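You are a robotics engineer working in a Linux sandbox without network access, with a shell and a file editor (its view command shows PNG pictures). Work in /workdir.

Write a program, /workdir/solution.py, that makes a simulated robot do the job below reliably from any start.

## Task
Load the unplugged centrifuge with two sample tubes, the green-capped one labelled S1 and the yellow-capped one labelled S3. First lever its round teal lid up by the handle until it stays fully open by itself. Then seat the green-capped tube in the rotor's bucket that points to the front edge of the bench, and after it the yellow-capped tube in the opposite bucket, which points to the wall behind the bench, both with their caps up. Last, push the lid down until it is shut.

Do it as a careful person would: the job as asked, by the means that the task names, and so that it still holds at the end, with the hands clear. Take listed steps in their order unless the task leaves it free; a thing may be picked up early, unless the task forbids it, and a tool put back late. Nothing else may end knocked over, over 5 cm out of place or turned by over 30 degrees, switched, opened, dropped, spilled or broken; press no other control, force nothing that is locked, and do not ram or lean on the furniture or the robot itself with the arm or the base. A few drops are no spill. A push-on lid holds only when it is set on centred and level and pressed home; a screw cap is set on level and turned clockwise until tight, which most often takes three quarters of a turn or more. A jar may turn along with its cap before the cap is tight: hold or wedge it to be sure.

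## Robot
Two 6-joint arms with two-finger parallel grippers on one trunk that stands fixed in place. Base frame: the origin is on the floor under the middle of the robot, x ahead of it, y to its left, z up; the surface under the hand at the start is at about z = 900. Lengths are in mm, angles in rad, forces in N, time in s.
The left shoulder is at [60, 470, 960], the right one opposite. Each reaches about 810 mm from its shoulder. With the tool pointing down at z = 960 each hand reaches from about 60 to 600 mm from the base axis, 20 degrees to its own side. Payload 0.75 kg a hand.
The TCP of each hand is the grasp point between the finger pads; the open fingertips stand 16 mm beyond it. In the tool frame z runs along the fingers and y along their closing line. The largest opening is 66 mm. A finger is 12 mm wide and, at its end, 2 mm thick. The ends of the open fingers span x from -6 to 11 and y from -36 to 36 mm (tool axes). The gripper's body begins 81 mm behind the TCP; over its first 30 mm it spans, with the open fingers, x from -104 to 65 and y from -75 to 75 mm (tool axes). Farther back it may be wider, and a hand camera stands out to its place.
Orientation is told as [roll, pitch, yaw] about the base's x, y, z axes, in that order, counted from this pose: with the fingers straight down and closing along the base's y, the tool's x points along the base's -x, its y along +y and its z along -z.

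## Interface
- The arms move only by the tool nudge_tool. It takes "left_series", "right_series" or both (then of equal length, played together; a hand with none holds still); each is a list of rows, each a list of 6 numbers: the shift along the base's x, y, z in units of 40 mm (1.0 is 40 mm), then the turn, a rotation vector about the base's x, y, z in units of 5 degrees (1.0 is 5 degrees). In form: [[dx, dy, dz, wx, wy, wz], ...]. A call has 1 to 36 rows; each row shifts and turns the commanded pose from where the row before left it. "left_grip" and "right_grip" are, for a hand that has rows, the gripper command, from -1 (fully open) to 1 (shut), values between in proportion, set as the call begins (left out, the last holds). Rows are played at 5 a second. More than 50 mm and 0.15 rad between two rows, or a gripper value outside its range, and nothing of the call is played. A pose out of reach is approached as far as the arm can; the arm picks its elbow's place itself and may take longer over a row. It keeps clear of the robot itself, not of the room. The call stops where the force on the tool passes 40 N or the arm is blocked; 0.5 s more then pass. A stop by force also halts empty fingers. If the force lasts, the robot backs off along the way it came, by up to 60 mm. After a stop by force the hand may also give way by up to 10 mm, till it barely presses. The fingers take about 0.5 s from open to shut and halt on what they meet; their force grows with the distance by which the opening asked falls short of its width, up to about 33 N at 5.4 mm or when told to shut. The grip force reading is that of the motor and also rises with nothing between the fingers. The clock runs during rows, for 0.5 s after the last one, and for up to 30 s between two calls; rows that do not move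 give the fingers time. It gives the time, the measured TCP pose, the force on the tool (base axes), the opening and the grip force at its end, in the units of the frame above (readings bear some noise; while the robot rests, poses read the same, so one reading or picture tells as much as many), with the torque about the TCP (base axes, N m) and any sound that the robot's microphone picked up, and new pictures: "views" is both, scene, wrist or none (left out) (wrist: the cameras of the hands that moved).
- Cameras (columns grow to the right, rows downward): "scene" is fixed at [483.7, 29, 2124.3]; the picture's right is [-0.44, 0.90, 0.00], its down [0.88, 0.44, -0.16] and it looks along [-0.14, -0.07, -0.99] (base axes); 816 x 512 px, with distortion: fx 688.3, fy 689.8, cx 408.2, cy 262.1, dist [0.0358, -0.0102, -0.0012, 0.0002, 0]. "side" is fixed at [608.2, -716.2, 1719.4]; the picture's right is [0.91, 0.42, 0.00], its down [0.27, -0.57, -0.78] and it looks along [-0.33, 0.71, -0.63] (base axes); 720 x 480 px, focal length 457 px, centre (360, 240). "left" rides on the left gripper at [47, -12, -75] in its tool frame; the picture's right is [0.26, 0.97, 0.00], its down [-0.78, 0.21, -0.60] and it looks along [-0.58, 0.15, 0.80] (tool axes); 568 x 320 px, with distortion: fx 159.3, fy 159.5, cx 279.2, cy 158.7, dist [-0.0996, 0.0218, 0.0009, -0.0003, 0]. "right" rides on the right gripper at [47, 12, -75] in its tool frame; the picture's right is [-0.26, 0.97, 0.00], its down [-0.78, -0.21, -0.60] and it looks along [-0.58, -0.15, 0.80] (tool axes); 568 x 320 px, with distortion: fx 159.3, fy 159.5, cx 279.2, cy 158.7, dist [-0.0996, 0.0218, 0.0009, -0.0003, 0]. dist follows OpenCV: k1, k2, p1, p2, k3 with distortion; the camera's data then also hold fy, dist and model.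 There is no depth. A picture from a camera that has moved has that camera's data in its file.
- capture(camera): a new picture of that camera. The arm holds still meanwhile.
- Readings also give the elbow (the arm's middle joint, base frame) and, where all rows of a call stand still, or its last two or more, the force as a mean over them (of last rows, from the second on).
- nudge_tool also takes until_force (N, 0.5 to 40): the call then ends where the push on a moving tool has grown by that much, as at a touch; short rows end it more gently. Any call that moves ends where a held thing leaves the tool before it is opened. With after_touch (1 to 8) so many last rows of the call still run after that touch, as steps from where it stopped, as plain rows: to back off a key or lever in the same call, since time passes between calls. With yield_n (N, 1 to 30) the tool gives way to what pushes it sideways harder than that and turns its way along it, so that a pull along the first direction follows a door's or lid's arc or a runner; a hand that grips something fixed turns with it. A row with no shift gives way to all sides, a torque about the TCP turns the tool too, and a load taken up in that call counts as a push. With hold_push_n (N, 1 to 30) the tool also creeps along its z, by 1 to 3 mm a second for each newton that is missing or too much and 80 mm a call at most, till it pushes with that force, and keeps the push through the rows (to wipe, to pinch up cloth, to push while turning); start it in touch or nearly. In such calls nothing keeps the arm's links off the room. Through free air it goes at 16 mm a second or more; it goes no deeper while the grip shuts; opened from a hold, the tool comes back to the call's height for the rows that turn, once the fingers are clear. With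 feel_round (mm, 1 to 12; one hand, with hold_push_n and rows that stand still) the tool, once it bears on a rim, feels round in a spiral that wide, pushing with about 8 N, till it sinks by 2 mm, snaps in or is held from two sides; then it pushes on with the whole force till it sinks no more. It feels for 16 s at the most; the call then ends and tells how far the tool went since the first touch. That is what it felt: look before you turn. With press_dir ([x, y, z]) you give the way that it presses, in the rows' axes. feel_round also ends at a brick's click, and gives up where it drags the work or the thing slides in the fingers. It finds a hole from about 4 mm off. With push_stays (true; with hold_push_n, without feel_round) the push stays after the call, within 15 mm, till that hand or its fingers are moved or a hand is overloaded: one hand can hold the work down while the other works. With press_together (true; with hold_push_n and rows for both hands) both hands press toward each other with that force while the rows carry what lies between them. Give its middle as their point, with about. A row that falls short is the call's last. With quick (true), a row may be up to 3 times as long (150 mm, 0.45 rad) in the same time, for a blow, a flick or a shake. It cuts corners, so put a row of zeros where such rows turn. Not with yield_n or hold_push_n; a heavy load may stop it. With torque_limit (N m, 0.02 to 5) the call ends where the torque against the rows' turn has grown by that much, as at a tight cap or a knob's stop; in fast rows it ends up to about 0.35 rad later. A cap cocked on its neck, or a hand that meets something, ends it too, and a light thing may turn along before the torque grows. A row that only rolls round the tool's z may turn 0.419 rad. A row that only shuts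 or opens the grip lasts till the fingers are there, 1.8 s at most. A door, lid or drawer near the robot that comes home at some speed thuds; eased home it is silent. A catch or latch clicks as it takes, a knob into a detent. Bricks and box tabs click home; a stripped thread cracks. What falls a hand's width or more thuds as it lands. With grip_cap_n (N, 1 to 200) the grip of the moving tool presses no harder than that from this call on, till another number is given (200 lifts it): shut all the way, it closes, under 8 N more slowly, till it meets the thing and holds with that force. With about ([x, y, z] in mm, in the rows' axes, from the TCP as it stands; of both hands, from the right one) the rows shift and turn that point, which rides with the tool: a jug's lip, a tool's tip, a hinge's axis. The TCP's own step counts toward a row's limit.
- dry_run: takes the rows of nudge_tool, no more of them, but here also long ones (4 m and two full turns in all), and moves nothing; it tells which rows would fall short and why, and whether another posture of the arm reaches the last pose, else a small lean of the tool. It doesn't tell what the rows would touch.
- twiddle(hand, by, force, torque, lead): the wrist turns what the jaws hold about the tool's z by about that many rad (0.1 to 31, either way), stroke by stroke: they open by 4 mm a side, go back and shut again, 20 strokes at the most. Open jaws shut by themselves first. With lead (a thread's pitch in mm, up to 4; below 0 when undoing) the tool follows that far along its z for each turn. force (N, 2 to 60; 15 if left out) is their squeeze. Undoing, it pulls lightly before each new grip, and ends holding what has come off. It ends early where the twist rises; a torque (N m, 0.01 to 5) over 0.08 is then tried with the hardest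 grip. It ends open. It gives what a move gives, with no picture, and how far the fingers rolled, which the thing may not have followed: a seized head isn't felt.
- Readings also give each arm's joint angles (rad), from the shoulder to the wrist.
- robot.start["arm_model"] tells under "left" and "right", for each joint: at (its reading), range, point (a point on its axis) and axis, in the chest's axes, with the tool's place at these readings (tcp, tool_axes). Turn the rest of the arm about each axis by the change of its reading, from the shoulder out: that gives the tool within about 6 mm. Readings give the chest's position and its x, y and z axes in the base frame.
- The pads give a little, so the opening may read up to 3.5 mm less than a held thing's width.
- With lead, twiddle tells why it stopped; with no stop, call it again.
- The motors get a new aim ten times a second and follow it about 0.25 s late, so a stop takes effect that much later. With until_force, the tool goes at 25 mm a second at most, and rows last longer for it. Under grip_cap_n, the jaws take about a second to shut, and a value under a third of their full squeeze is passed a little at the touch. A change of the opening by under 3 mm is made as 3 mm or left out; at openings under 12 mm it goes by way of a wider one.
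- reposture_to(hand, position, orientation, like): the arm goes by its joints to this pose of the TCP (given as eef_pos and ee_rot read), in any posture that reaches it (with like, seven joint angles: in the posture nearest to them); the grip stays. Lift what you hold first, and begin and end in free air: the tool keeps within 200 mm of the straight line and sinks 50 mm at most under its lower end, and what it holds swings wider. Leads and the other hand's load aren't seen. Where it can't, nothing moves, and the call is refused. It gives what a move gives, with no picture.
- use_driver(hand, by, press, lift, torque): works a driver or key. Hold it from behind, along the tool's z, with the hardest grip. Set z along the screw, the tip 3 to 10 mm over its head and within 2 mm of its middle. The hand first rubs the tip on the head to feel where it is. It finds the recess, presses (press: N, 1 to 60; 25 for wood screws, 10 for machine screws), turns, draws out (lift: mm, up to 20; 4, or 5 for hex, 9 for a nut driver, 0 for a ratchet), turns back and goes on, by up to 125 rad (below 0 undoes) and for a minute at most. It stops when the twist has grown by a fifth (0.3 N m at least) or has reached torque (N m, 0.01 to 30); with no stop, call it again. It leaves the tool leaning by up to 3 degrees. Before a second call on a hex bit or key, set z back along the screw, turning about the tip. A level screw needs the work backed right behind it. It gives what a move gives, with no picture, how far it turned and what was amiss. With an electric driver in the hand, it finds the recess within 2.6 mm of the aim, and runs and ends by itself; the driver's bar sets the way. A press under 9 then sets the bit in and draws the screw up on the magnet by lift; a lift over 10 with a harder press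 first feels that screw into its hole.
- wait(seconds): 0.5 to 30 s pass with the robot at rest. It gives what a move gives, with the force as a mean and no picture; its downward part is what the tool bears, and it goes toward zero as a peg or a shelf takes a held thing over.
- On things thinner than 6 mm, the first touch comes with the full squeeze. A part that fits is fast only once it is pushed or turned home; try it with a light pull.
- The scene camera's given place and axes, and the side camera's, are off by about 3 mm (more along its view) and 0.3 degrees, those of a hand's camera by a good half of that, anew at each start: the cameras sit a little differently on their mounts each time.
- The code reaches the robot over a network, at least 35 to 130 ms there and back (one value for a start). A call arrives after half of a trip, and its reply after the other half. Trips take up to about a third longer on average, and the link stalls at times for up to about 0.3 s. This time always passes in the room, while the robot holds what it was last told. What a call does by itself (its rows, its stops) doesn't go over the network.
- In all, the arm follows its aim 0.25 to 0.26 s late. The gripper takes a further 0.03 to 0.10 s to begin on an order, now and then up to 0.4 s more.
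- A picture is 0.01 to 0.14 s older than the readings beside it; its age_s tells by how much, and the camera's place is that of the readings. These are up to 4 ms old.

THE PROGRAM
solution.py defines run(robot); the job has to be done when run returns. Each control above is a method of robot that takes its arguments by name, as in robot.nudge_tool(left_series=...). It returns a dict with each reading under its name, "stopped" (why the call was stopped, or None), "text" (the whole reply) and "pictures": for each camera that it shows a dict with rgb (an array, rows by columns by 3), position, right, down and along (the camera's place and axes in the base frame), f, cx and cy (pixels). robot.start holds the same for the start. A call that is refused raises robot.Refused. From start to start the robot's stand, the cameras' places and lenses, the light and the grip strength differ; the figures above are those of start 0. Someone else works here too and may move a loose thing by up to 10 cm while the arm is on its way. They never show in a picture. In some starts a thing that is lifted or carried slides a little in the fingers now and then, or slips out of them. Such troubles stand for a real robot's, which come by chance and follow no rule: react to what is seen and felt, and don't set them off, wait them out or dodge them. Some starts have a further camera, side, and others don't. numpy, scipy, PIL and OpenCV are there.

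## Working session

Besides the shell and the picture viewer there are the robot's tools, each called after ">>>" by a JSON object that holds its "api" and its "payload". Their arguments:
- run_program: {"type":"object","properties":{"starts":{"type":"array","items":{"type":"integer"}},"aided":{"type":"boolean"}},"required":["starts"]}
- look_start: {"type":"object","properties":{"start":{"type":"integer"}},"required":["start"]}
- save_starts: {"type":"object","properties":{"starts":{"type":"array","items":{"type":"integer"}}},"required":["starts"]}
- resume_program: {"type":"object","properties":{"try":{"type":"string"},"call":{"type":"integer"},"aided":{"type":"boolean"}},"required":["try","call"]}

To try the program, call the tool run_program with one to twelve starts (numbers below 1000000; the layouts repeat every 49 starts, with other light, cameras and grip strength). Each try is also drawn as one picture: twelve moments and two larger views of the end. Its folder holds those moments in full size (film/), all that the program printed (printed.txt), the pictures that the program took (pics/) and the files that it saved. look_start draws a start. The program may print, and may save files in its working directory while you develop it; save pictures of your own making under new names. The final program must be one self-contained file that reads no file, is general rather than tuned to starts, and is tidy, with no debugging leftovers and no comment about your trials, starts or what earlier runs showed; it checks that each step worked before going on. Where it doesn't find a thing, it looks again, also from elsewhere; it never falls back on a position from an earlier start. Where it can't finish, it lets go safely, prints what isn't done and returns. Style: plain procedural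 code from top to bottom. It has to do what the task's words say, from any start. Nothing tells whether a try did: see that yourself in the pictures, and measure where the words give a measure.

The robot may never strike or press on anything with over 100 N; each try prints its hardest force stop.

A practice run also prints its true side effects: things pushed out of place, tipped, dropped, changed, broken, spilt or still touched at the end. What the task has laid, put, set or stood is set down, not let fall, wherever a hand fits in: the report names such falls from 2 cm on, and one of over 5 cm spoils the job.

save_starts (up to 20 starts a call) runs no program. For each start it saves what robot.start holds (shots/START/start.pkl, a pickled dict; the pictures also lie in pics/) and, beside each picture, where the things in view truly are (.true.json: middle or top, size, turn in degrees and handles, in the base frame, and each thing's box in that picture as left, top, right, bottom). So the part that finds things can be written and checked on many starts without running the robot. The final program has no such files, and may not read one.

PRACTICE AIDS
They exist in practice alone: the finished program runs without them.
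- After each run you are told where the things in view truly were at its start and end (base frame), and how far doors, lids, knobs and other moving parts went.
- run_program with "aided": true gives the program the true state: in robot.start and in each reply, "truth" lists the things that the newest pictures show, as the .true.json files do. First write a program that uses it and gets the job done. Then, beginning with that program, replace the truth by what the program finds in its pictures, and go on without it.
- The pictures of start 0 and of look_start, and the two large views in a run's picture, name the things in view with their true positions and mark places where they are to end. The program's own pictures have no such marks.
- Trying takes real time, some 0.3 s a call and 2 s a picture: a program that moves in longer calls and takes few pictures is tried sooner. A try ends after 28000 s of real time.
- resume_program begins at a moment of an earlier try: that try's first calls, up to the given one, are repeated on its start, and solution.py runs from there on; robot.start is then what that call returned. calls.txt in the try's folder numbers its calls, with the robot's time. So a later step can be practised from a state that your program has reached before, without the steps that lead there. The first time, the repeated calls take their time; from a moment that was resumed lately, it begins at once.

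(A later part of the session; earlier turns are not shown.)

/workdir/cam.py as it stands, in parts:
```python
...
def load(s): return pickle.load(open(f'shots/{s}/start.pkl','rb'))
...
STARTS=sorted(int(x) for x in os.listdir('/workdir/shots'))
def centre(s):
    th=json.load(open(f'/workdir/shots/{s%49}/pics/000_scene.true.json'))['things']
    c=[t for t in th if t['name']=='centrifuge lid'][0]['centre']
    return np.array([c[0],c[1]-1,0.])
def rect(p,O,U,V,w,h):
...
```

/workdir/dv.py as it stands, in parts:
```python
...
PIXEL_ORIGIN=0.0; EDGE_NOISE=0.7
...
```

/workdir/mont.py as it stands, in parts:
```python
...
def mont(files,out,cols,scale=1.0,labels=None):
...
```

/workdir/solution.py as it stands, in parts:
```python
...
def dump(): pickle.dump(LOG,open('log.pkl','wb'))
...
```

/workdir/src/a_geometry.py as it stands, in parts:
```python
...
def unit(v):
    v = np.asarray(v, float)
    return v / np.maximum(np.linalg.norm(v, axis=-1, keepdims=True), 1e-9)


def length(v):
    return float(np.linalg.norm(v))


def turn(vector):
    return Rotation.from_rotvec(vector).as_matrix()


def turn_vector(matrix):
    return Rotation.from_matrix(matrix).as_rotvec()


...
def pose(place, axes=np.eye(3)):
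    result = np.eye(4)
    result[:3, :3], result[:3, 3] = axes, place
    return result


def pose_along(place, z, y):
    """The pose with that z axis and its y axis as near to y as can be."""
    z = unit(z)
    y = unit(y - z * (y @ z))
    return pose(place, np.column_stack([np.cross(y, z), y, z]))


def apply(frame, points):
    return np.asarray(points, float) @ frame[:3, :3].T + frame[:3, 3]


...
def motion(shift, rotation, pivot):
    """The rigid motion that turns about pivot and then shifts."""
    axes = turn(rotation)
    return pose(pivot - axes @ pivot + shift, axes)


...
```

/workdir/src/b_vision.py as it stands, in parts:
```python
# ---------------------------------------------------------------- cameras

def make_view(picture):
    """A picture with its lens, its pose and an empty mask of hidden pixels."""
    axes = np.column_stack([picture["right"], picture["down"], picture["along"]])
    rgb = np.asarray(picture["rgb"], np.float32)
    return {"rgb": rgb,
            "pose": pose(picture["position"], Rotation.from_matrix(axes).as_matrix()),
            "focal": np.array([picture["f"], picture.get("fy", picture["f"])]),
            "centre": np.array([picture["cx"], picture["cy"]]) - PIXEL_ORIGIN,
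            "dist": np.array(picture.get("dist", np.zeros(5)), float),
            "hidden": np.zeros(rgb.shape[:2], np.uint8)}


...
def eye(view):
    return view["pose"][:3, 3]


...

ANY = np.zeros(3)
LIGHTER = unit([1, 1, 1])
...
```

```bash
cd /workdir && cat cam.py dv.py mont.py kin.py x1.py jl.py
```

```text
import numpy as np,cv2,pickle,json
def KD(p):
    K=np.array([[p['f'],0,p['cx']],[0,p.get('fy',p['f']),p['cy']],[0,0,1.]])
    return K,np.array(p.get('dist',[0]*5),float)
def RR(p): return np.array([p['right'],p['down'],p['along']],float)
def proj(p,P):
    P=np.atleast_2d(np.array(P,float)); K,D=KD(p)
    c=(P-np.array(p['position']))@RR(p).T
    return cv2.projectPoints(c,np.zeros(3),np.zeros(3),K,D)[0].reshape(-1,2)
def load(s): return pickle.load(open(f'shots/{s}/start.pkl','rb'))
def loadpic(f):
    p=json.load(open(f.replace('.png','.json'))); p['rgb']=cv2.imread(f)[:,:,::-1].copy()
    for k in ['position','right','down','along']: p[k]=np.array(p[k],float)
    return p
def crop(p,P,w,h,s):
    u,v=proj(p,P)[0]
    M=np.array([[s,0,w/2-u*s],[0,s,h/2-v*s]])
    return cv2.warpAffine(p['rgb'][:,:,::-1],M,(w,h),flags=cv2.INTER_CUBIC)
import os
STARTS=sorted(int(x) for x in os.listdir('/workdir/shots'))
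def centre(s):
    th=json.load(open(f'/workdir/shots/{s%49}/pics/000_scene.true.json'))['things']
    c=[t for t in th if t['name']=='centrifuge lid'][0]['centre']
    return np.array([c[0],c[1]-1,0.])
def rect(p,O,U,V,w,h):
    O,U,V=map(lambda a:np.array(a,float),(O,U,V))
    j,i=np.meshgrid(np.arange(w)-w/2,np.arange(h)-h/2)
    P=O+j.reshape(-1,1)*U+i.reshape(-1,1)*V
    c=(P-np.array(p['position']))@RR(p).T
    x=c[:,0]/c[:,2];y=c[:,1]/c[:,2];K,D=KD(p);r2=x*x+y*y
    k=1+D[0]*r2+D[1]*r2*r2
    u=(x*k+2*D[2]*x*y+D[3]*(r2+2*x*x))*K[0,0]+K[0,2];v=(y*k+D[2]*(r2+2*y*y)+2*D[3]*x*y)*K[1,1]+K[1,2]
    return cv2.remap(p['rgb'][:,:,::-1].copy(),u.reshape(h,w).astype('f'),v.reshape(h,w).astype('f'),cv2.INTER_CUBIC)
def grid(im,s,step=20):
    h,w=im.shape[:2]
    for k in range(-20,21):
        x=int(w/2+k*step*s);y=int(h/2+k*step*s)
        if 0<=x<w: cv2.putText(im,str(k*step),(x-8,10),0,0.33,(0,0,255),1)
        if 0<=y<h: cv2.putText(im,str(k*step),(0,y+3),0,0.33,(0,0,255),1)
        for m in range(-20,21):
            cv2.circle(im,(x,int(h/2+m*step*s)),1,(0,0,255),-1)
    return im
def circ(c,r,a=(1,0,0),b=(0,1,0),n=60):
    t=np.linspace(0,2*np.pi,n)[:,None]
    return np.array(c,float)+r*np.cos(t)*np.array(a)+r*np.sin(t)*np.array(b)
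def seg(a,b,n=12): return np.linspace(np.array(a,float),np.array(b,float),n)
def overlay(p,curves,s=2,col=(0,0,255),im=None):
    if im is None: im=cv2.resize(p['rgb'][:,:,::-1],None,fx=s,fy=s,interpolation=cv2.INTER_CUBIC)
    for c in curves:
        c=np.atleast_2d(c)
        q=(c-p['position'])@RR(p).T; ok=(q[:,2]>5)&(np.hypot(q[:,0],q[:,1])<2.4*q[:,2])
        if not ok.any(): continue
        for u in (proj(p,c[ok])+0.5)*s-0.5: cv2.circle(im,tuple(np.round(u*16).astype(int)),12,col,-1,cv2.LINE_AA,4)
    return im
def ray(p,uv):
    K,D=KD(p)
    x=cv2.undistortPointsIter(np.array(uv,float).reshape(-1,1,2),K,D,None,None,(3,50,1e-9)).reshape(-1,2)
    d=np.c_[x,np.ones(len(x))]@RR(p); return d/np.linalg.norm(d,axis=1)[:,None]
def tri(obs):
    A=np.zeros((3,3));b=np.zeros(3)
    for p,uv in obs:
        d=ray(p,uv)[0];M=np.eye(3)-np.outer(d,d);A+=M;b+=M@p['position']
    return np.linalg.solve(A,b)
def onz(p,uv,z):
    d=ray(p,uv);return p['position']+d*((z-p['position'][2])/d[:,2])[:,None]
np.set_printoptions(precision=1,suppress=True,linewidth=200)
import glob,os,sys,json,pickle,time
PIXEL_ORIGIN=0.0; EDGE_NOISE=0.7
for f in sorted(glob.glob('/workdir/src/*.py')): exec(compile(open(f).read(),f,'exec'))
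from mont import mont
from cam import loadpic,load,centre,STARTS
def draw(view,edges,s=2,im=None,col=(0,0,255)):
    if im is None:
        im=view['rgb'][:,:,::-1].copy(); im[view['hidden']>0]=im[view['hidden']>0]*0.8+(40,0,0)
        im=cv2.resize(im.clip(0,255).astype('uint8'),None,fx=s,fy=s,interpolation=cv2.INTER_CUBIC)
    px,n,w=traced(view,edges); ok=(w>0)&in_sight(view,px[None])[0]
    for u in (px[ok]+.5)*s-.5: cv2.circle(im,tuple(np.round(u*16).astype(int)),12,col,-1,cv2.LINE_AA,4)
    return im
import sys,cv2,numpy as np
def mont(files,out,cols,scale=1.0,labels=None):
    ims=[]
    for i,f in enumerate(files):
        im=cv2.imread(f) if isinstance(f,str) else f.copy()
        im=cv2.resize(im,None,fx=scale,fy=scale,interpolation=cv2.INTER_AREA if scale<1 else cv2.INTER_CUBIC)
        if labels: cv2.putText(im,str(labels[i]),(4,16),0,0.55,(0,255,255),1)
        ims.append(im)
    h=max(i.shape[0] for i in ims);w=max(i.shape[1] for i in ims)
    rows=(len(ims)+cols-1)//cols
    M=np.zeros((rows*h,cols*w,3),np.uint8)
    for k,i in enumerate(ims):
        M[k//cols*h:k//cols*h+i.shape[0],k%cols*w:k%cols*w+i.shape[1]]=i
    cv2.imwrite(out,M)
import numpy as np,pickle
from scipy.spatial.transform import Rotation as Rot
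AM=pickle.load(open('/workdir/shots/0/start.pkl','rb'))['arm_model']
def rv(v): return Rot.from_rotvec(v).as_matrix()
def fk(h,q):
    m=AM[h];R=np.eye(3);t=np.zeros(3);A=[];P=[]
    for j in range(7):
        if j==2: continue
        a=np.array(m['axis'][j]);p=np.array(m['point'][j])
        A.append(R@a);P.append(R@p+t+[0,0,960])
        Q=rv(a*(q[j]-m['at'][j]));t=R@(p-Q@p)+t;R=R@Q
    p=R@np.array(m['tcp'])+t+[0,0,960];A=np.array(A);P=np.array(P)
    J=np.vstack([np.cross(A,(p-P)/1000).T,A.T])
    return p,R@np.array(m['tool_axes']).T,J,P
def lg(R): return Rot.from_matrix(R).as_rotvec()
IDX=[0,1,3,4,5,6]
def ik(h,p,R,q):
    q=np.array(q,float)
    for i in range(60):
        a,B,J,P=fk(h,q);e=np.r_[(p-a)/1000,lg(R@B.T)]
        if np.abs(e).max()<1e-6: break
        d=np.linalg.solve(J.T@J+1e-6*np.eye(6),J.T@e);q[IDX]+=d*min(1,0.3/np.abs(d).max())
    return q
from dv import *
d='runs/011_start2/pics/'
C=np.array([540,50,0.])
V=[make_view(loadpic(d+f+'_left.png')) for f in ['035','038','041','044','047','056']]
def chamber(view,g):
    gi,go,gz,bi,bo,bz,ri,rz,br=g
    e=eye(view)
    E=[circle_edges(gz*Z,gi,120,-LIGHTER),circle_edges(gz*Z,go,120,LIGHTER),circle_edges(rz*Z,ri,120,LIGHTER)]
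    for k in range(4):
        c=br*heading(k*np.pi/2)
        o=circle_edges(c+bz*Z,bo,24,LIGHTER);o[:,12]=~facing(o,e)
        E+=[circle_edges(c+bz*Z,bi,20,LIGHTER),o,rod_edges(c+(bz-2)*Z,c+(bz-25)*Z,bo,e,6,LIGHTER)]
    return np.vstack(E)
g0=np.array([104,111,1054,9,13,1012,100,1053,55])
for v in V: v['hidden'][135:]=1; v['pose']=pose(-C)@v['pose']
def cam(v,x): return moved_view(v,motion(x[:3],x[3:6],eye(v)))
sp=[6]*3+[.04]*3
W=[]
for v in V:
    t=time.time();f=fit_outlines(lambda x:[(cam(v,x),chamber(cam(v,x),g0))],sp);print(f['values'][:3],np.degrees(f['values'][3:]),f['share'],time.time()-t);W.append(cam(v,f['values']))
ol=lambda x:[(cam(v,x[9+6*i:]),chamber(cam(v,x[9+6*i:]),g0+x[:9])) for i,v in enumerate(W)]
f=fit_outlines(ol,[2,2,2,1,1,3,2,.01,.01]+sp*len(W),0);f=refine_outlines(ol,np.array([2,2,2,1,1,3,2,.01,.01]+sp*len(W)),f['values'])
print((g0+f['values'][:9]).round(2).tolist(),f['share'])
for v,(w,e) in zip(V,ol(f['values'])): print(eye(w)-eye(v),np.degrees(turn_vector((w['pose']@inverse(v['pose']))[:3,:3])))
mont([draw(w,e,2.5)[:380,400:1400] for w,e in ol(f['values'])][:4],'m.png',2)
from kin import *
import sys
np.set_printoptions(precision=1,suppress=True,linewidth=200)
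run,h=sys.argv[1:3]
sel=eval(sys.argv[3]) if len(sys.argv)>3 else range(999)
L=pickle.load(open(f'{run}/log.pkl','rb'));q0=None
for i,(tag,r,S) in enumerate(L):
    if h+'_joint angles' not in r or i not in sel: continue
    q=np.array(r[h+'_joint angles']);p,R,J,P=fk(h,q)
    qc=ik(h,*S[h],q)
    print(i,tag,'tau',J[:3,:3].T@r[h+'_wrist_force'],'e',((qc-q)[IDX]*1000).round().astype(int),'dq',((q-q0)*1000)[IDX].round().astype(int) if q0 is not None else '',r[h+'_wrist_torque'])
    q0=q
```

```bash
cd /workdir && python -c "
from dv import *
mont(['start0/pics/000_scene.png','start0/pics/000_side.png','start0/pics/000_left.png','start0/pics/000_right.png'],'m.png',2)
import pickle
s=pickle.load(open('shots/0/start.pkl','rb'))
print(s.keys())
print(s['arm_model'])
print(open('shots/0/pics/000_scene.true.json').read()[:6000].replace(' ','').replace('\n',''))
"
```

```text
dict_keys(['stopped', 'text', 'time', 'left_eef_pos', 'left_ee_rot', 'left_wrist_force', 'left_wrist_torque', 'left_finger_gap', 'left_grip_force', 'left_joint angles', 'left_elbow', 'right_eef_pos', 'right_ee_rot', 'right_wrist_force', 'right_wrist_torque', 'right_finger_gap', 'right_grip_force', 'right_joint angles', 'right_elbow', 'chest position', 'chest axes', 'pictures', 'arm_model'])
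{'left': {'at': [-0.00105, -0.33667, 0.0, 1.58511, -0.0014, 1.90066, 0.00035], 'range': [[-3.05433, 3.05433], [-1.81514, 1.22173], [0.0, 0.0], [0.03491, 3.10669], [-3.05433, 3.05433], [-1.8326, 2.19911], [-3.05433, 3.05433]], 'point': [[60.0, 470.0, -48.0], [60.0, 470.0, 0.0], [60.0, 470.0, 0.0], [17.1, 470.0, 302.8], [206.8, 470.1, 366.2], [301.6, 470.2, 397.9], [300.9, 470.4, 293.1]], 'axis': [[0.0, 0.0, -1.0], [-0.001, 1.0, 0.0], [0.0, 0.0, 0.0], [-0.001, 1.0, 0.0], [-0.9485, -0.0009, -0.3168], [-0.0014, 1.0, 0.0013], [0.0076, -0.0013, 1.0]], 'slides': [False, False, False, False, False, False, False], 'tcp': [300.2, 470.5, 198.1], 'tool_axes': [[-1.0, -0.0025, 0.0068], [-0.0025, 1.0, 0.0014], [-0.0068, 0.0013, -1.0]]}, 'right': {'at': [0.00035, -0.33545, 0.0, 1.58371, -0.00157, 1.90031, -0.00105], 'range': [[-3.05433, 3.05433], [-1.81514, 1.22173], [0.0, 0.0], [0.03491, 3.10669], [-3.05433, 3.05433], [-1.8326, 2.19911], [-3.05433, 3.05433]], 'point': [[60.0, -470.0, -48.1], [60.0, -470.0, 0.0], [60.0, -470.0, 0.0], [17.5, -470.0, 302.9], [207.2, -470.0, 366.3], [302.0, -469.9, 398.0], [301.3, -470.1, 293.3]], 'axis': [[0.0, 0.0, 1.0], [-0.0003, 1.0, 0.0], [0.0, 0.0, 0.0], [-0.0003, 1.0, 0.0], [0.9484, 0.0003, 0.317], [0.0002, 1.0, -0.0015], [-0.007, -0.0015, -1.0]], 'slides': [False, False, False, False, False, False, False], 'tcp': [300.7, -470.2, 198.3], 'tool_axes': [[-1.0, 0.0001, 0.0062], [0.0001, 1.0, -0.0015], [-0.0062, -0.0015, -1.0]]}}
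{"time_s":0.0,"things":[{"name":"centrifugelid","centre":[440.0,51.0,1063.0],"handles":[[440.0,-38.0,1101.0]],"moves":"turns","axis":[-1.0,0.0,0.0],"pivot":[440.0,184.0,1057.0],"now":-0.0,"shut_open":[0.0,100.0],"box":[354,277,531,434]},{"name":"sampletube","centre":[422.0,-200.0,938.0],"size":[16.0,16.0,65.0],"yaw":-90.0,"tilt":90,"foot_top_z":[930.0,946.0],"box":[294,268,316,300]},{"name":"leftcentrifugebucket","top":[385.0,50.0,980.0],"size":[18.0,18.0],"yaw":0.0},{"name":"sampletube","centre":[422.0,-320.0,938.0],"size":[16.0,16.0,65.0],"yaw":-90.0,"tilt":90,"foot_top_z":[930.0,946.0],"box":[234,238,257,270]},{"name":"notebookcover","centre":[390.0,500.0,912.0],"moves":"turns","axis":[0.0,1.0,0.0],"pivot":[465.0,500.0,913.0],"now":-0.0,"shut_open":[0.0,175.0],"box":[608,380,759,520]},{"name":"notebook","centre":[390.0,500.0,905.0],"size":[210.0,150.0,11.0],"yaw":-90.0,"tilt":0,"foot_top_z":[900.0,911.0],"box":[606,380,672,493]},{"name":"tubecap","centre":[393.0,-320.0,938.0],"size":[19.0,19.0,10.0],"yaw":-90.0,"tilt":90,"foot_top_z":[928.0,948.0],"box":[247,232,260,242]},{"name":"benchcentrifugecord","centre":[457.0,328.0,911.0],"corners":[[720.0,350.0,933.0],[605.0,406.0,903.0],[292.0,259.0,903.0],[319.0,140.0,930.0]],"top_z":934.0,"box":[513,314,608,525]},{"name":"tubestand","centre":[440.0,-260.0,915.0],"size":[170.0,80.0,30.0],"yaw":-90.0,"tilt":0,"foot_top_z":[900.0,930.0],"box":[220,236,327,319]},{"name":"markerpen","centre":[550.0,500.0,909.0],"size":[135.0,20.0,18.0],"yaw":-90.0,"tilt":0,"foot_top_z":[900.0,918.0],"box":[606,514,633,525]},{"name":"tubecap","centre":[393.0,-200.0,938.0],"size":[19.0,19.0,10.0],"yaw":-90.0,"tilt":90,"foot_top_z":[928.0,948.0],"box":[309,262,320,272]}]}
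```

View /workdir/m.png

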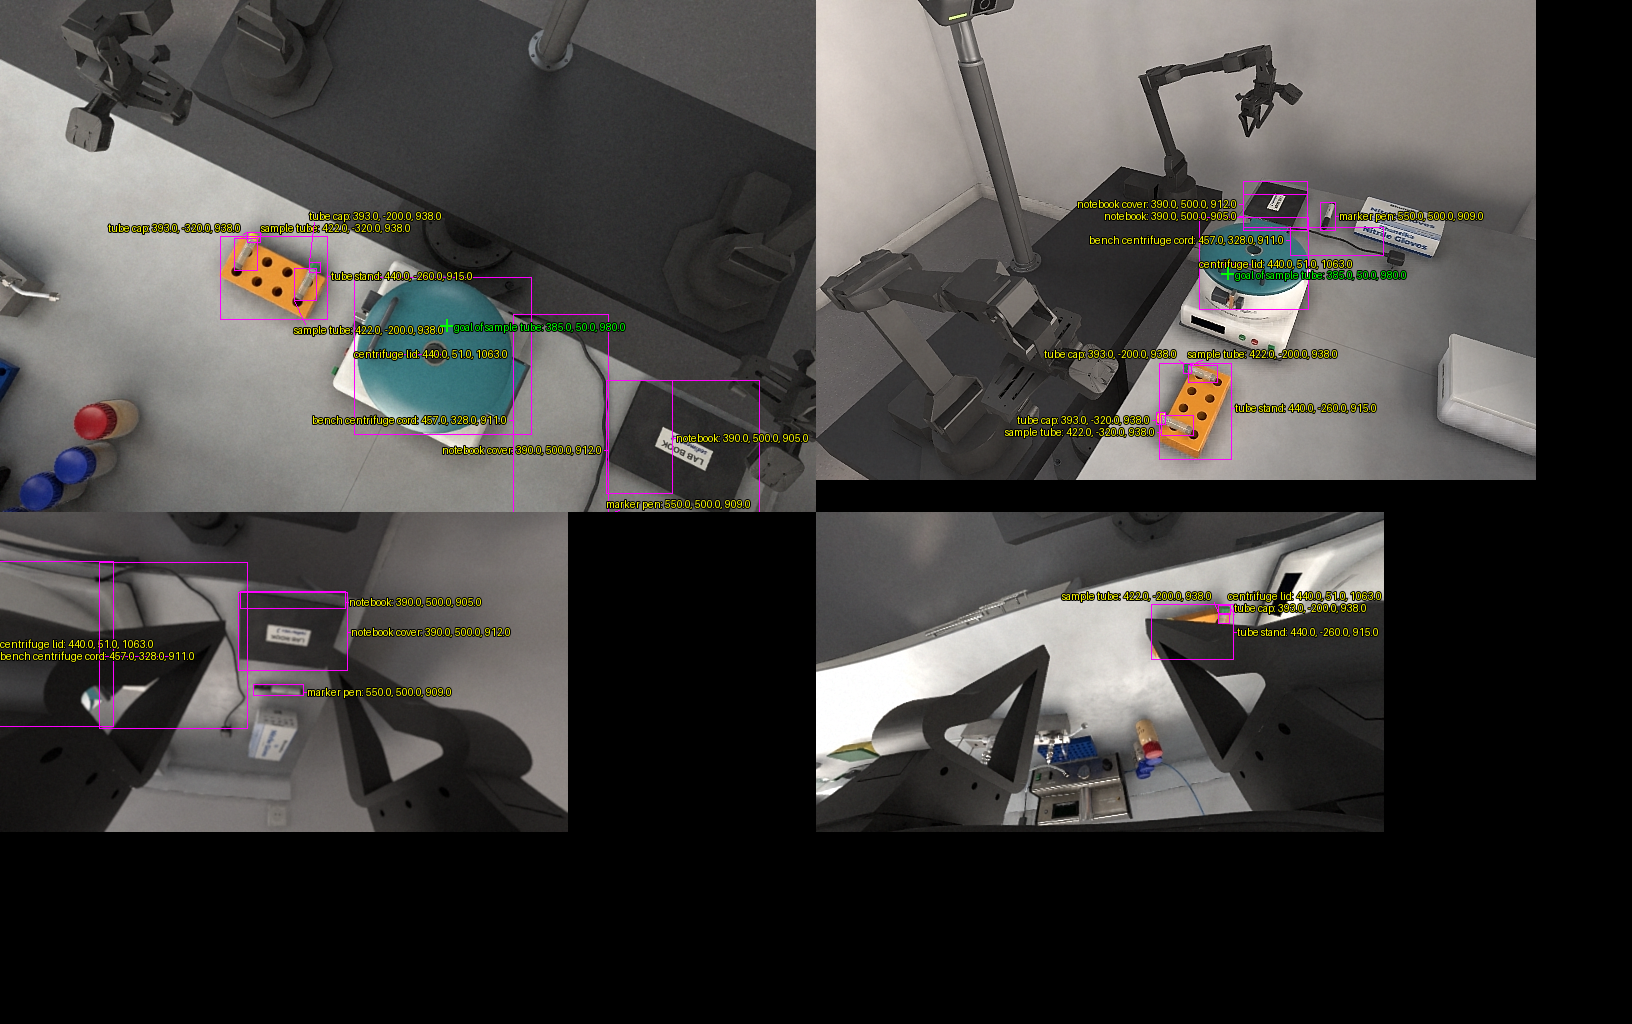

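```bash
cd /workdir && python -c "
import pickle,numpy as np
np.set_printoptions(precision=0,suppress=True,linewidth=200)
for run in ['012_start2','012_start5']:
    D=pickle.load(open(f'runs/{run}/D.pkl','rb'))
    for h in ['left','right']:
        E=[d for d in D if d[0]==h and d[1] in('r','new')]
        e=np.array([d[2]-d[3] for d in E])[1:]*1000; dq=np.diff(np.array([d[3] for d in E]),axis=0)*1000
        print(run,h)
        for j in range(6):
            a=e[dq[:,j]<-4,j];b=e[dq[:,j]>4,j]
            print('  ',j,np.percentile(a,[10,50,90]),np.percentile(b,[10,50,90]))
"; tail -5 runs/010_start2/calls.txt; python - <<'E'
import pickle
L=pickle.load(open('/workdir/runs/010_start2/log.pkl','rb'))
print(L[-2][1]['text'][:1500]); print(L[-2][1].keys())
for run in ['007_start2','008_start2','009_start2']:
    try:
        for t,r,S in pickle.load(open(f'/workdir/runs/{run}/log.pkl','rb')):
            if r.get('stopped'): print(r['stopped'])
    except Exception as e: print(e)
E
```

```text
012_start2 left
   0 [-7. -4. -0.] [-2.  2.  5.]
   1 [-41. -34. -18.] [-2. -0.  1.]
   2 [-20. -13.  -5.] [-12.  -1.  10.]
   3 [-5.  0.  7.] [-1.  5. 10.]
   4 [-9. -1.  8.] [-0.  4. 11.]
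   5 [-5. -3.  3.] [-3.  2.  9.]
012_start2 right
   0 [-7. -5. -2.] [-3.  1.  4.]
   1 [-35. -32. -29.] [ 3.  7. 10.]
   2 [-28. -20. -16.] [-16.  -4.  -1.]
   3 [-7. -0.  6.] [-0.  5. 10.]
   4 [-3.  1.  7.] [ 2.  7. 15.]
   5 [-11.  -6.   1.] [-5. -0.  9.]
012_start5 left
   0 [-5. -3. -1.] [-1.  2.  4.]
   1 [-43. -30. -15.] [-7.  7. 15.]
   2 [-31. -25. -17.] [-22. -10.   5.]
   3 [-6. -2.  4.] [-1.  3.  8.]
   4 [-5.  6. 12.] [ 3. 13. 19.]
   5 [-7. -3.  2.] [-4. -0.  7.]
012_start5 right
   0 [-7. -2.  2.] [-4.  1.  5.]
   1 [-38. -32. -26.] [-2.  2. 11.]
   2 [-24. -18.  -9.] [-20.  -6.  -2.]
   3 [-8. -2.  3.] [-4.  3.  8.]
   4 [-5.  0.  8.] [ 3. 10. 15.]
   5 [-11.  -2.   5.] [-5.  3. 14.]
20 36.3 s capture
21 37.1 s nudge_tool
22 38.9 s nudge_tool
23 40.4 s nudge_tool
24 40.5 s capture
time: 40.4
left_eef_pos: [488.4, 312.7, 1252.2]
left_ee_rot: [-1.66, 0.101, 0.728]
left_wrist_force: [13.5, -3.7, 3.6]
left_wrist_torque: [-0.06, 0.07, 0.28]
left_finger_gap: 29.8
left_grip_force: 0.0
left_joint angles: [0.033, -0.208, 0.0, 1.883, 1.792, 0.822, -0.127]
left_elbow: [57.1, 470.0, 1265.9]
right_eef_pos: [300.3, -470.1, 1158.6]
right_ee_rot: [-0.002, 0.003, -0.002]
right_wrist_force: [0.9, 0.2, 0.3]
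right_wrist_torque: [0.04, 0.03, 0.01]
right_finger_gap: 66.0
right_grip_force: 0.1
right_joint angles: [0.002, -0.339, 0.0, 1.585, -0.002, 1.901, 0.002]
right_elbow: [17.0, -469.9, 1262.8]
left joints allow a turn about the tool's z of: [2.793, -3.142]
chest position: [0.0, -0.2, 959.9]
chest axes: [[1.0, 0.0, 0.0], [0.0, 1.0, 0.0], [0.0, 0.0, 1.0]]
dict_keys(['stopped', 'text', 'time', 'left_eef_pos', 'left_ee_rot', 'left_wrist_force', 'left_wrist_torque', 'left_finger_gap', 'left_grip_force', 'left_joint angles', 'left_elbow', 'right_eef_pos', 'right_ee_rot', 'right_wrist_force', 'right_wrist_torque', 'right_finger_gap', 'right_grip_force', 'right_joint angles', 'right_elbow', "left joints allow a turn about the tool's z of", 'chest position', 'chest axes', 'truth', 'pictures'])
stopped in row 7 (left hand): the force on the tool passed its limit at 40 N (the readings are from after the stop); the commanded pose is now the measured one
stopped in row 8 (left hand): the force on the tool passed its limit at 40 N (the readings are from after the stop); the commanded pose is now the measured one
```

```bash
cd /workdir && cat > src/c_arm.py <<'E'

# ---------------------------------------------------------------- moving the arms

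JOINTS = [0, 1, 3, 4, 5, 6]
JOINT_PLAY = np.array([3, 28, 10, 4, 5, 4]) / 1000      # how far a joint's aim reverses before the joint does
JOINT_SAG = np.array([-1, -14, -13, 2, 6, 0]) / 1000    # aim minus reading in the middle of that play
HAND_LENGTH = 200.0
WRIST_REACH = 598.0
FULL_OPENING = 66.0


def make_arm(robot, hand):
    start = robot.start
    model = start["arm_model"][hand]
    chest = pose(start["chest position"], np.transpose(start["chest axes"]))
    arm = {"robot": robot, "hand": hand, "sag": JOINT_SAG.copy(), "side": np.zeros(6),
           "home": np.array(model["at"])[JOINTS], "range": np.array(model["range"])[JOINTS],
           "points": apply(chest, model["point"])[JOINTS], "axes": unit(model["axis"])[JOINTS] @ chest[:3, :3].T,
           "tool": chest @ pose(model["tcp"], turn(turn_vector(np.transpose(model["tool_axes"]))))}
    take_reading(arm, start)
    arm["command"] = arm["pose"]
    return arm


def take_reading(arm, reply):
    hand = arm["hand"]
    axes = Rotation.from_euler("xyz", reply[hand + "_ee_rot"]).as_matrix() @ np.diag([-1.0, 1.0, -1.0])
    arm["pose"] = pose(reply[hand + "_eef_pos"], axes)
    arm["joints"] = posture_for(arm, arm["pose"], np.array(reply[hand + "_joint angles"])[JOINTS])
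    arm["opening"] = reply[hand + "_finger_gap"]


def tool_pose(arm, joints):
    """The tool's pose in a posture, and its Jacobian (metres and rad)."""
    frame, axes, points = np.eye(4), [], []
    for axis, point, angle in zip(arm["axes"], arm["points"], joints - arm["home"]):
        axes.append(frame[:3, :3] @ axis)
        points.append(apply(frame, point))
        frame = frame @ motion(0, axis * angle, point)
    tool = frame @ arm["tool"]
    return tool, np.hstack([np.cross(axes, tool[:3, 3] - points) / 1000, axes]).T


def difference(start, goal):
    """The shift and the rotation vector that lead from one pose to another."""
    return goal[:3, 3] - start[:3, 3], turn_vector(goal[:3, :3] @ start[:3, :3].T)


def posture_for(arm, goal, near):
    joints = np.array(near, float)
    for _ in range(80):
        tool, jacobian = tool_pose(arm, joints)
        shift, rotation = difference(tool, goal)
        step = np.linalg.solve(jacobian.T @ jacobian + 1e-5 * np.eye(6), jacobian.T @ np.r_[shift / 1000, rotation])
        if np.abs(step).max() < 1e-6:
            break
        joints = np.clip(joints + step * min(1.0, 0.25 / np.abs(step).max()), *arm["range"].T)
    return joints


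def stretch(arm, goal):
    """How far the wrist is from the shoulder with the tool in that pose."""
    return length(apply(goal, -HAND_LENGTH * Z) - arm["points"][1])


def steps_between(start, goal, pace):
    shift, rotation = difference(start, goal)
    return max(length(shift) / pace, length(rotation) / min(pace / 200, 0.12))


def play(arm, aims, **options):
    """Commands the poses one after the other. Gives the reason if the robot stopped on the way."""
    rows = []
    for aim in aims:
        shift, rotation = difference(arm["command"], aim)
        count = int(steps_between(arm["command"], aim, 45)) + 1
        rows += [(np.r_[shift / 40, np.degrees(rotation) / 5] / count).tolist()] * count
        arm["command"] = aim
    rows.append([0.0] * 6)
    for first in range(0, len(rows), 36):
        reply = arm["robot"].nudge_tool(**{arm["hand"] + "_series": rows[first:first + 36]}, **options)
        take_reading(arm, reply)
        if reply["stopped"]:
            arm["command"] = arm["pose"]
            return reply["stopped"]
    return None


def drive(arm, postures):
    """Moves through the postures, with each joint aimed beyond its sag and play."""
    aims, previous = [], arm["joints"]
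    for joints in postures:
        arm["side"] = np.clip(arm["side"] + (joints - previous) / 0.002, -1, 1)
        aims.append(tool_pose(arm, joints + arm["sag"] + arm["side"] * JOINT_PLAY / 2)[0])
        previous = joints
    return play(arm, aims)


def swing(arm, goal, pace=30):
    """Goes to a posture, all joints turning evenly."""
    way = [tool_pose(arm, joints)[0] for joints in np.linspace(arm["joints"], goal, 9)]
    count = int(8 * max(steps_between(a, b, pace) for a, b in zip(way, way[1:]))) + 1
    return drive(arm, np.linspace(arm["joints"], goal, count + 1)[1:])


def slide(arm, goal, pace=20):
    """Goes to a pose in a straight line."""
    start, postures = arm["pose"], [arm["joints"]]
    shift, rotation = difference(start, goal)
    for part in np.linspace(0, 1, int(steps_between(start, goal, pace)) + 2)[1:]:
        postures.append(posture_for(arm, motion(part * shift, part * rotation, start[:3, 3]) @ start, postures[-1]))
    return drive(arm, postures[1:])


def settle(arm, goal, pace=20, within=1.5):
    """Slides to a pose in free air and corrects what the soft joints leave over."""
    stopped = slide(arm, goal, pace)
    for _ in range(4):
        shift, rotation = difference(arm["pose"], goal)
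        if stopped or max(length(shift), 100 * length(rotation)) < within:
            break
        joints = posture_for(arm, goal, arm["joints"])
        arm["sag"] = np.clip(arm["sag"] + 0.7 * (joints - arm["joints"]), JOINT_SAG - 0.04, JOINT_SAG + 0.04)
        stopped = drive(arm, [joints])
    return stopped


def grip(arm, opening, force=200):
    """Sets the fingers and gives the opening at which they came to rest."""
    order = {arm["hand"] + "_grip": 1 - 2 * opening / FULL_OPENING, "grip_cap_n": force}
    play(arm, [arm["command"]] * 5, **order)
    return arm["opening"]
E
python - <<'E'
import re
s=open('/workdir/src/b_vision.py').read()
s=s.replace('''# ---------------------------------------------------------------- cameras
''','''# ---------------------------------------------------------------- cameras
''')
s=s.replace('''ANY = np.zeros(3)''','''EDGE_NOISE = 0.7
ANY = np.zeros(3)''')
s=s.replace(' - PIXEL_ORIGIN','')
open('/workdir/src/b_vision.py','w').write(s)
s=open('/workdir/src/a_geometry.py').read()
s=s.replace("return Rotation.from_rotvec(vector).as_matrix()","return cv2.Rodrigues(np.array(vector, float))[0]")
open('/workdir/src/a_geometry.py','w').write(s)
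E
sed -i 's/^PIXEL_ORIGIN.*$//' dv.py
cat > x2.py <<'E'
from dv import *
from cam import rect
ims=[]
for s in STARTS[:48:2]:
    p=load(s)['pictures']['scene'];C=centre(s)
    ims.append(rect(p,C+[-10,-310,938],[0,-.5,0],[-.5,0,0],400,260))
mont(ims,'m.png',4,1,STARTS[:48:2])
E
python x2.py
```

```text
(no output)
```

View /workdir/m.png

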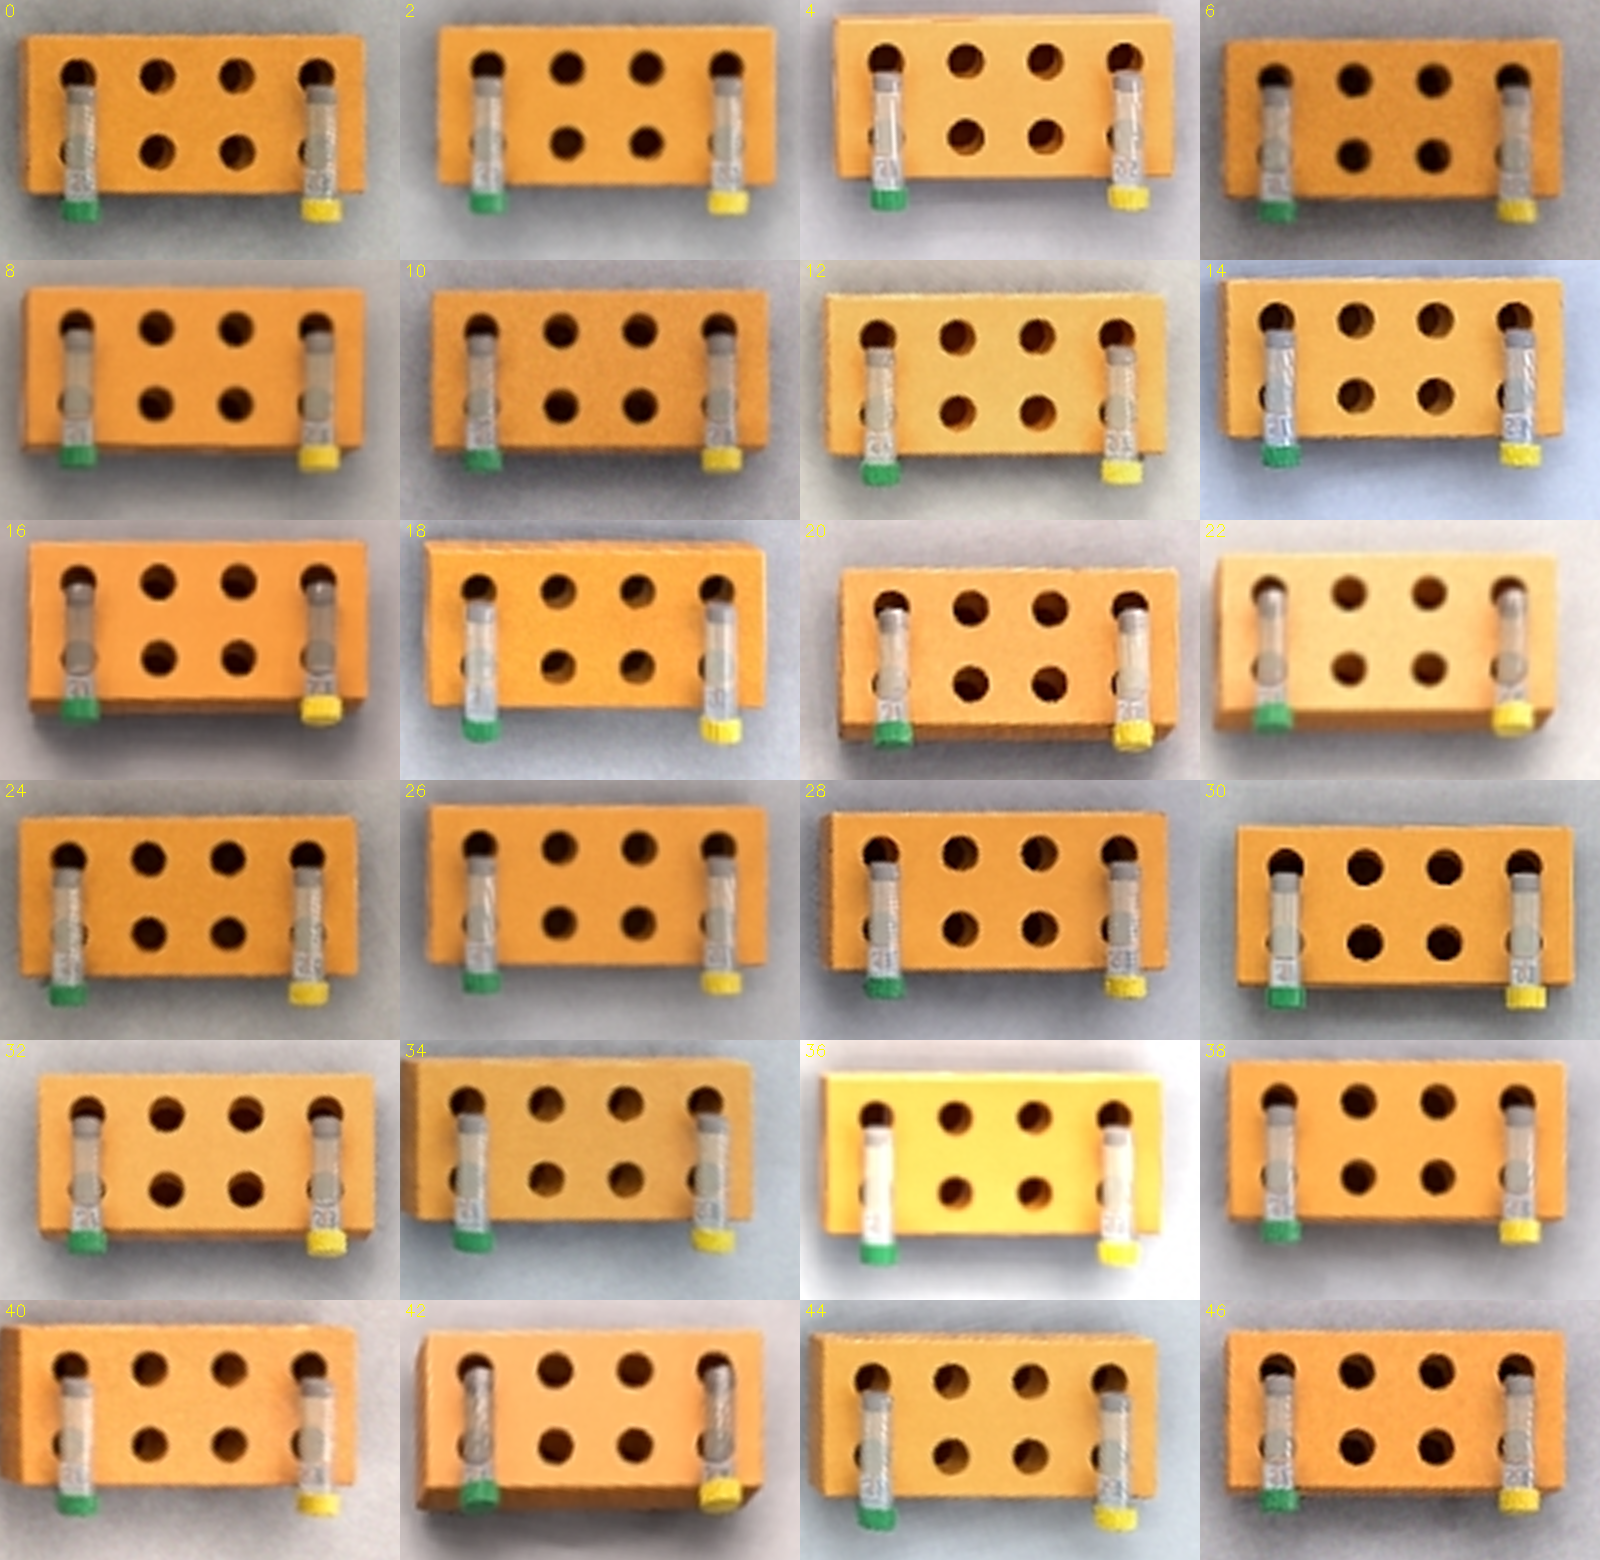

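```bash
cd /workdir && cat > dev/harness.py <<'E'

# ======== development harness
import pickle, time, traceback
np.set_printoptions(precision=1,suppress=True,linewidth=200)
LOG=[];DEV={'truth':{}, 'n':0}
class Spy:
    def __init__(s,r):
        s.r=r;s.start=dict(r.start)
        if 'arm_model' not in s.start: s.start['arm_model']=AM0
        s.note('start',{},s.start)
    def note(s,name,kw,rep):
        for t in rep.get('truth',[]) or []: DEV['truth'].setdefault(t['name'],[])
        if rep.get('truth'):
            for n in set(t['name'] for t in rep['truth']): DEV['truth'][n]=[t for t in rep['truth'] if t['name']==n]
        DEV['last']=rep
        if 'left_eef_pos' in rep: DEV['read']=rep
        LOG.append((DEV['n'],name,kw,{k:v for k,v in rep.items() if k!='pictures'}))
        snd=[l for l in rep['text'].split('\n') if 'sound' in l or 'hear' in l or 'microph' in l]
        if rep.get('stopped') or snd: print('  [%d] t=%s'%(DEV['n'],rep.get('time')),rep.get('stopped') or '',snd or '')
    def __getattr__(s,name):
        f=getattr(s.r,name)
        if name=='Refused' or not callable(f): return f
        def g(**kw):
            rep=f(**kw);DEV['n']+=1;s.note(name,kw,rep);return rep
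        return g
def truth(n): return DEV['truth'].get(n,[])
def show(arm,goal=None,tag=''):
    d=difference(goal,arm['pose']) if goal is not None else (np.zeros(3),np.zeros(3))
    print('[%d]'%DEV['n'],tag,arm['hand'],'t',DEV['read']['time'],arm['pose'][:3,3],'err',d[0],np.degrees(d[1]),'F',DEV['read'][arm['hand']+'_wrist_force'],'gap',arm['opening'],'q',np.round(arm['joints'],2).tolist())
if 'run' in globals(): main=run
def run(robot):
    t=time.time()
    try: main(Spy(robot))
    except Exception: print(traceback.format_exc())
    pickle.dump(LOG,open('log.pkl','wb'))
    print('real',round(time.time()-t),'calls',DEV['n'])
    print('\n'*3000)
E
cat > build.py <<'E'
import sys,glob,pickle
s=''.join(open(f).read()+'\n' for f in sorted(glob.glob('/workdir/src/*.py'))).rstrip('\n')+'\n'
if len(sys.argv)>1:
    s+=open('/workdir/dev/harness.py').read()+'AM0='+repr(pickle.load(open('/workdir/shots/0/start.pkl','rb'))['arm_model'])+'\n'
    for a in sys.argv[1:]: s+=open(f'/workdir/dev/{a}.py').read()
open('/workdir/solution.py','w').write(s); compile(s,'s','exec')
E
cat > dev/p1.py <<'E'
def main(robot):
    R=make_arm(robot,'right');L=make_arm(robot,'left')
    C=np.array(truth('centrifuge lid')[0]['centre'])-[0,1,1063]
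    t=np.radians(22);z=np.array([np.sin(t),0,-np.cos(t)])
    for y in (-250,-370):
        G=pose_along(C+[-3,y,938]-8*z,z,Y)
        for back in (90,35):
            g=G@pose([-15 if back>50 else 0,0,-back])
            if back>50: swing(R,posture_for(R,g,R['joints']));grip(R,66)
            settle(R,g);show(R,g);robot.capture(camera='right')
        grip(R,36)
        settle(R,G,8,2.5);show(R,G);robot.capture(camera='right')
        grip(R,0,20);show(R,G,'gripped')
        g=pose([0,0,50])@G;slide(R,g,10);show(R,g,'up');robot.capture(camera='right')
        for k in range(3):
            for p in ([-40,40,120],[0,0,60]):
                g=pose(p)@G;slide(R,g,10);show(R,g,'carry')
        robot.capture(camera='right')
        g=motion([-70,0,-26] if y>-300 else [-10,-90,-26],[0,0,0.9 if y>-300 else -0.6],G[:3,3])@G
        slide(R,pose([0,0,80])@g);settle(R,g,8,3);grip(R,36);slide(R,g@pose([0,0,-40]),10);grip(R,66);robot.capture(camera='right')
        slide(R,g@pose([-15,0,-110]),10);robot.capture(camera='right')
    swing(R,R['home']);robot.capture(camera='scene')
E
python build.py p1
```

```text
(no output)
```

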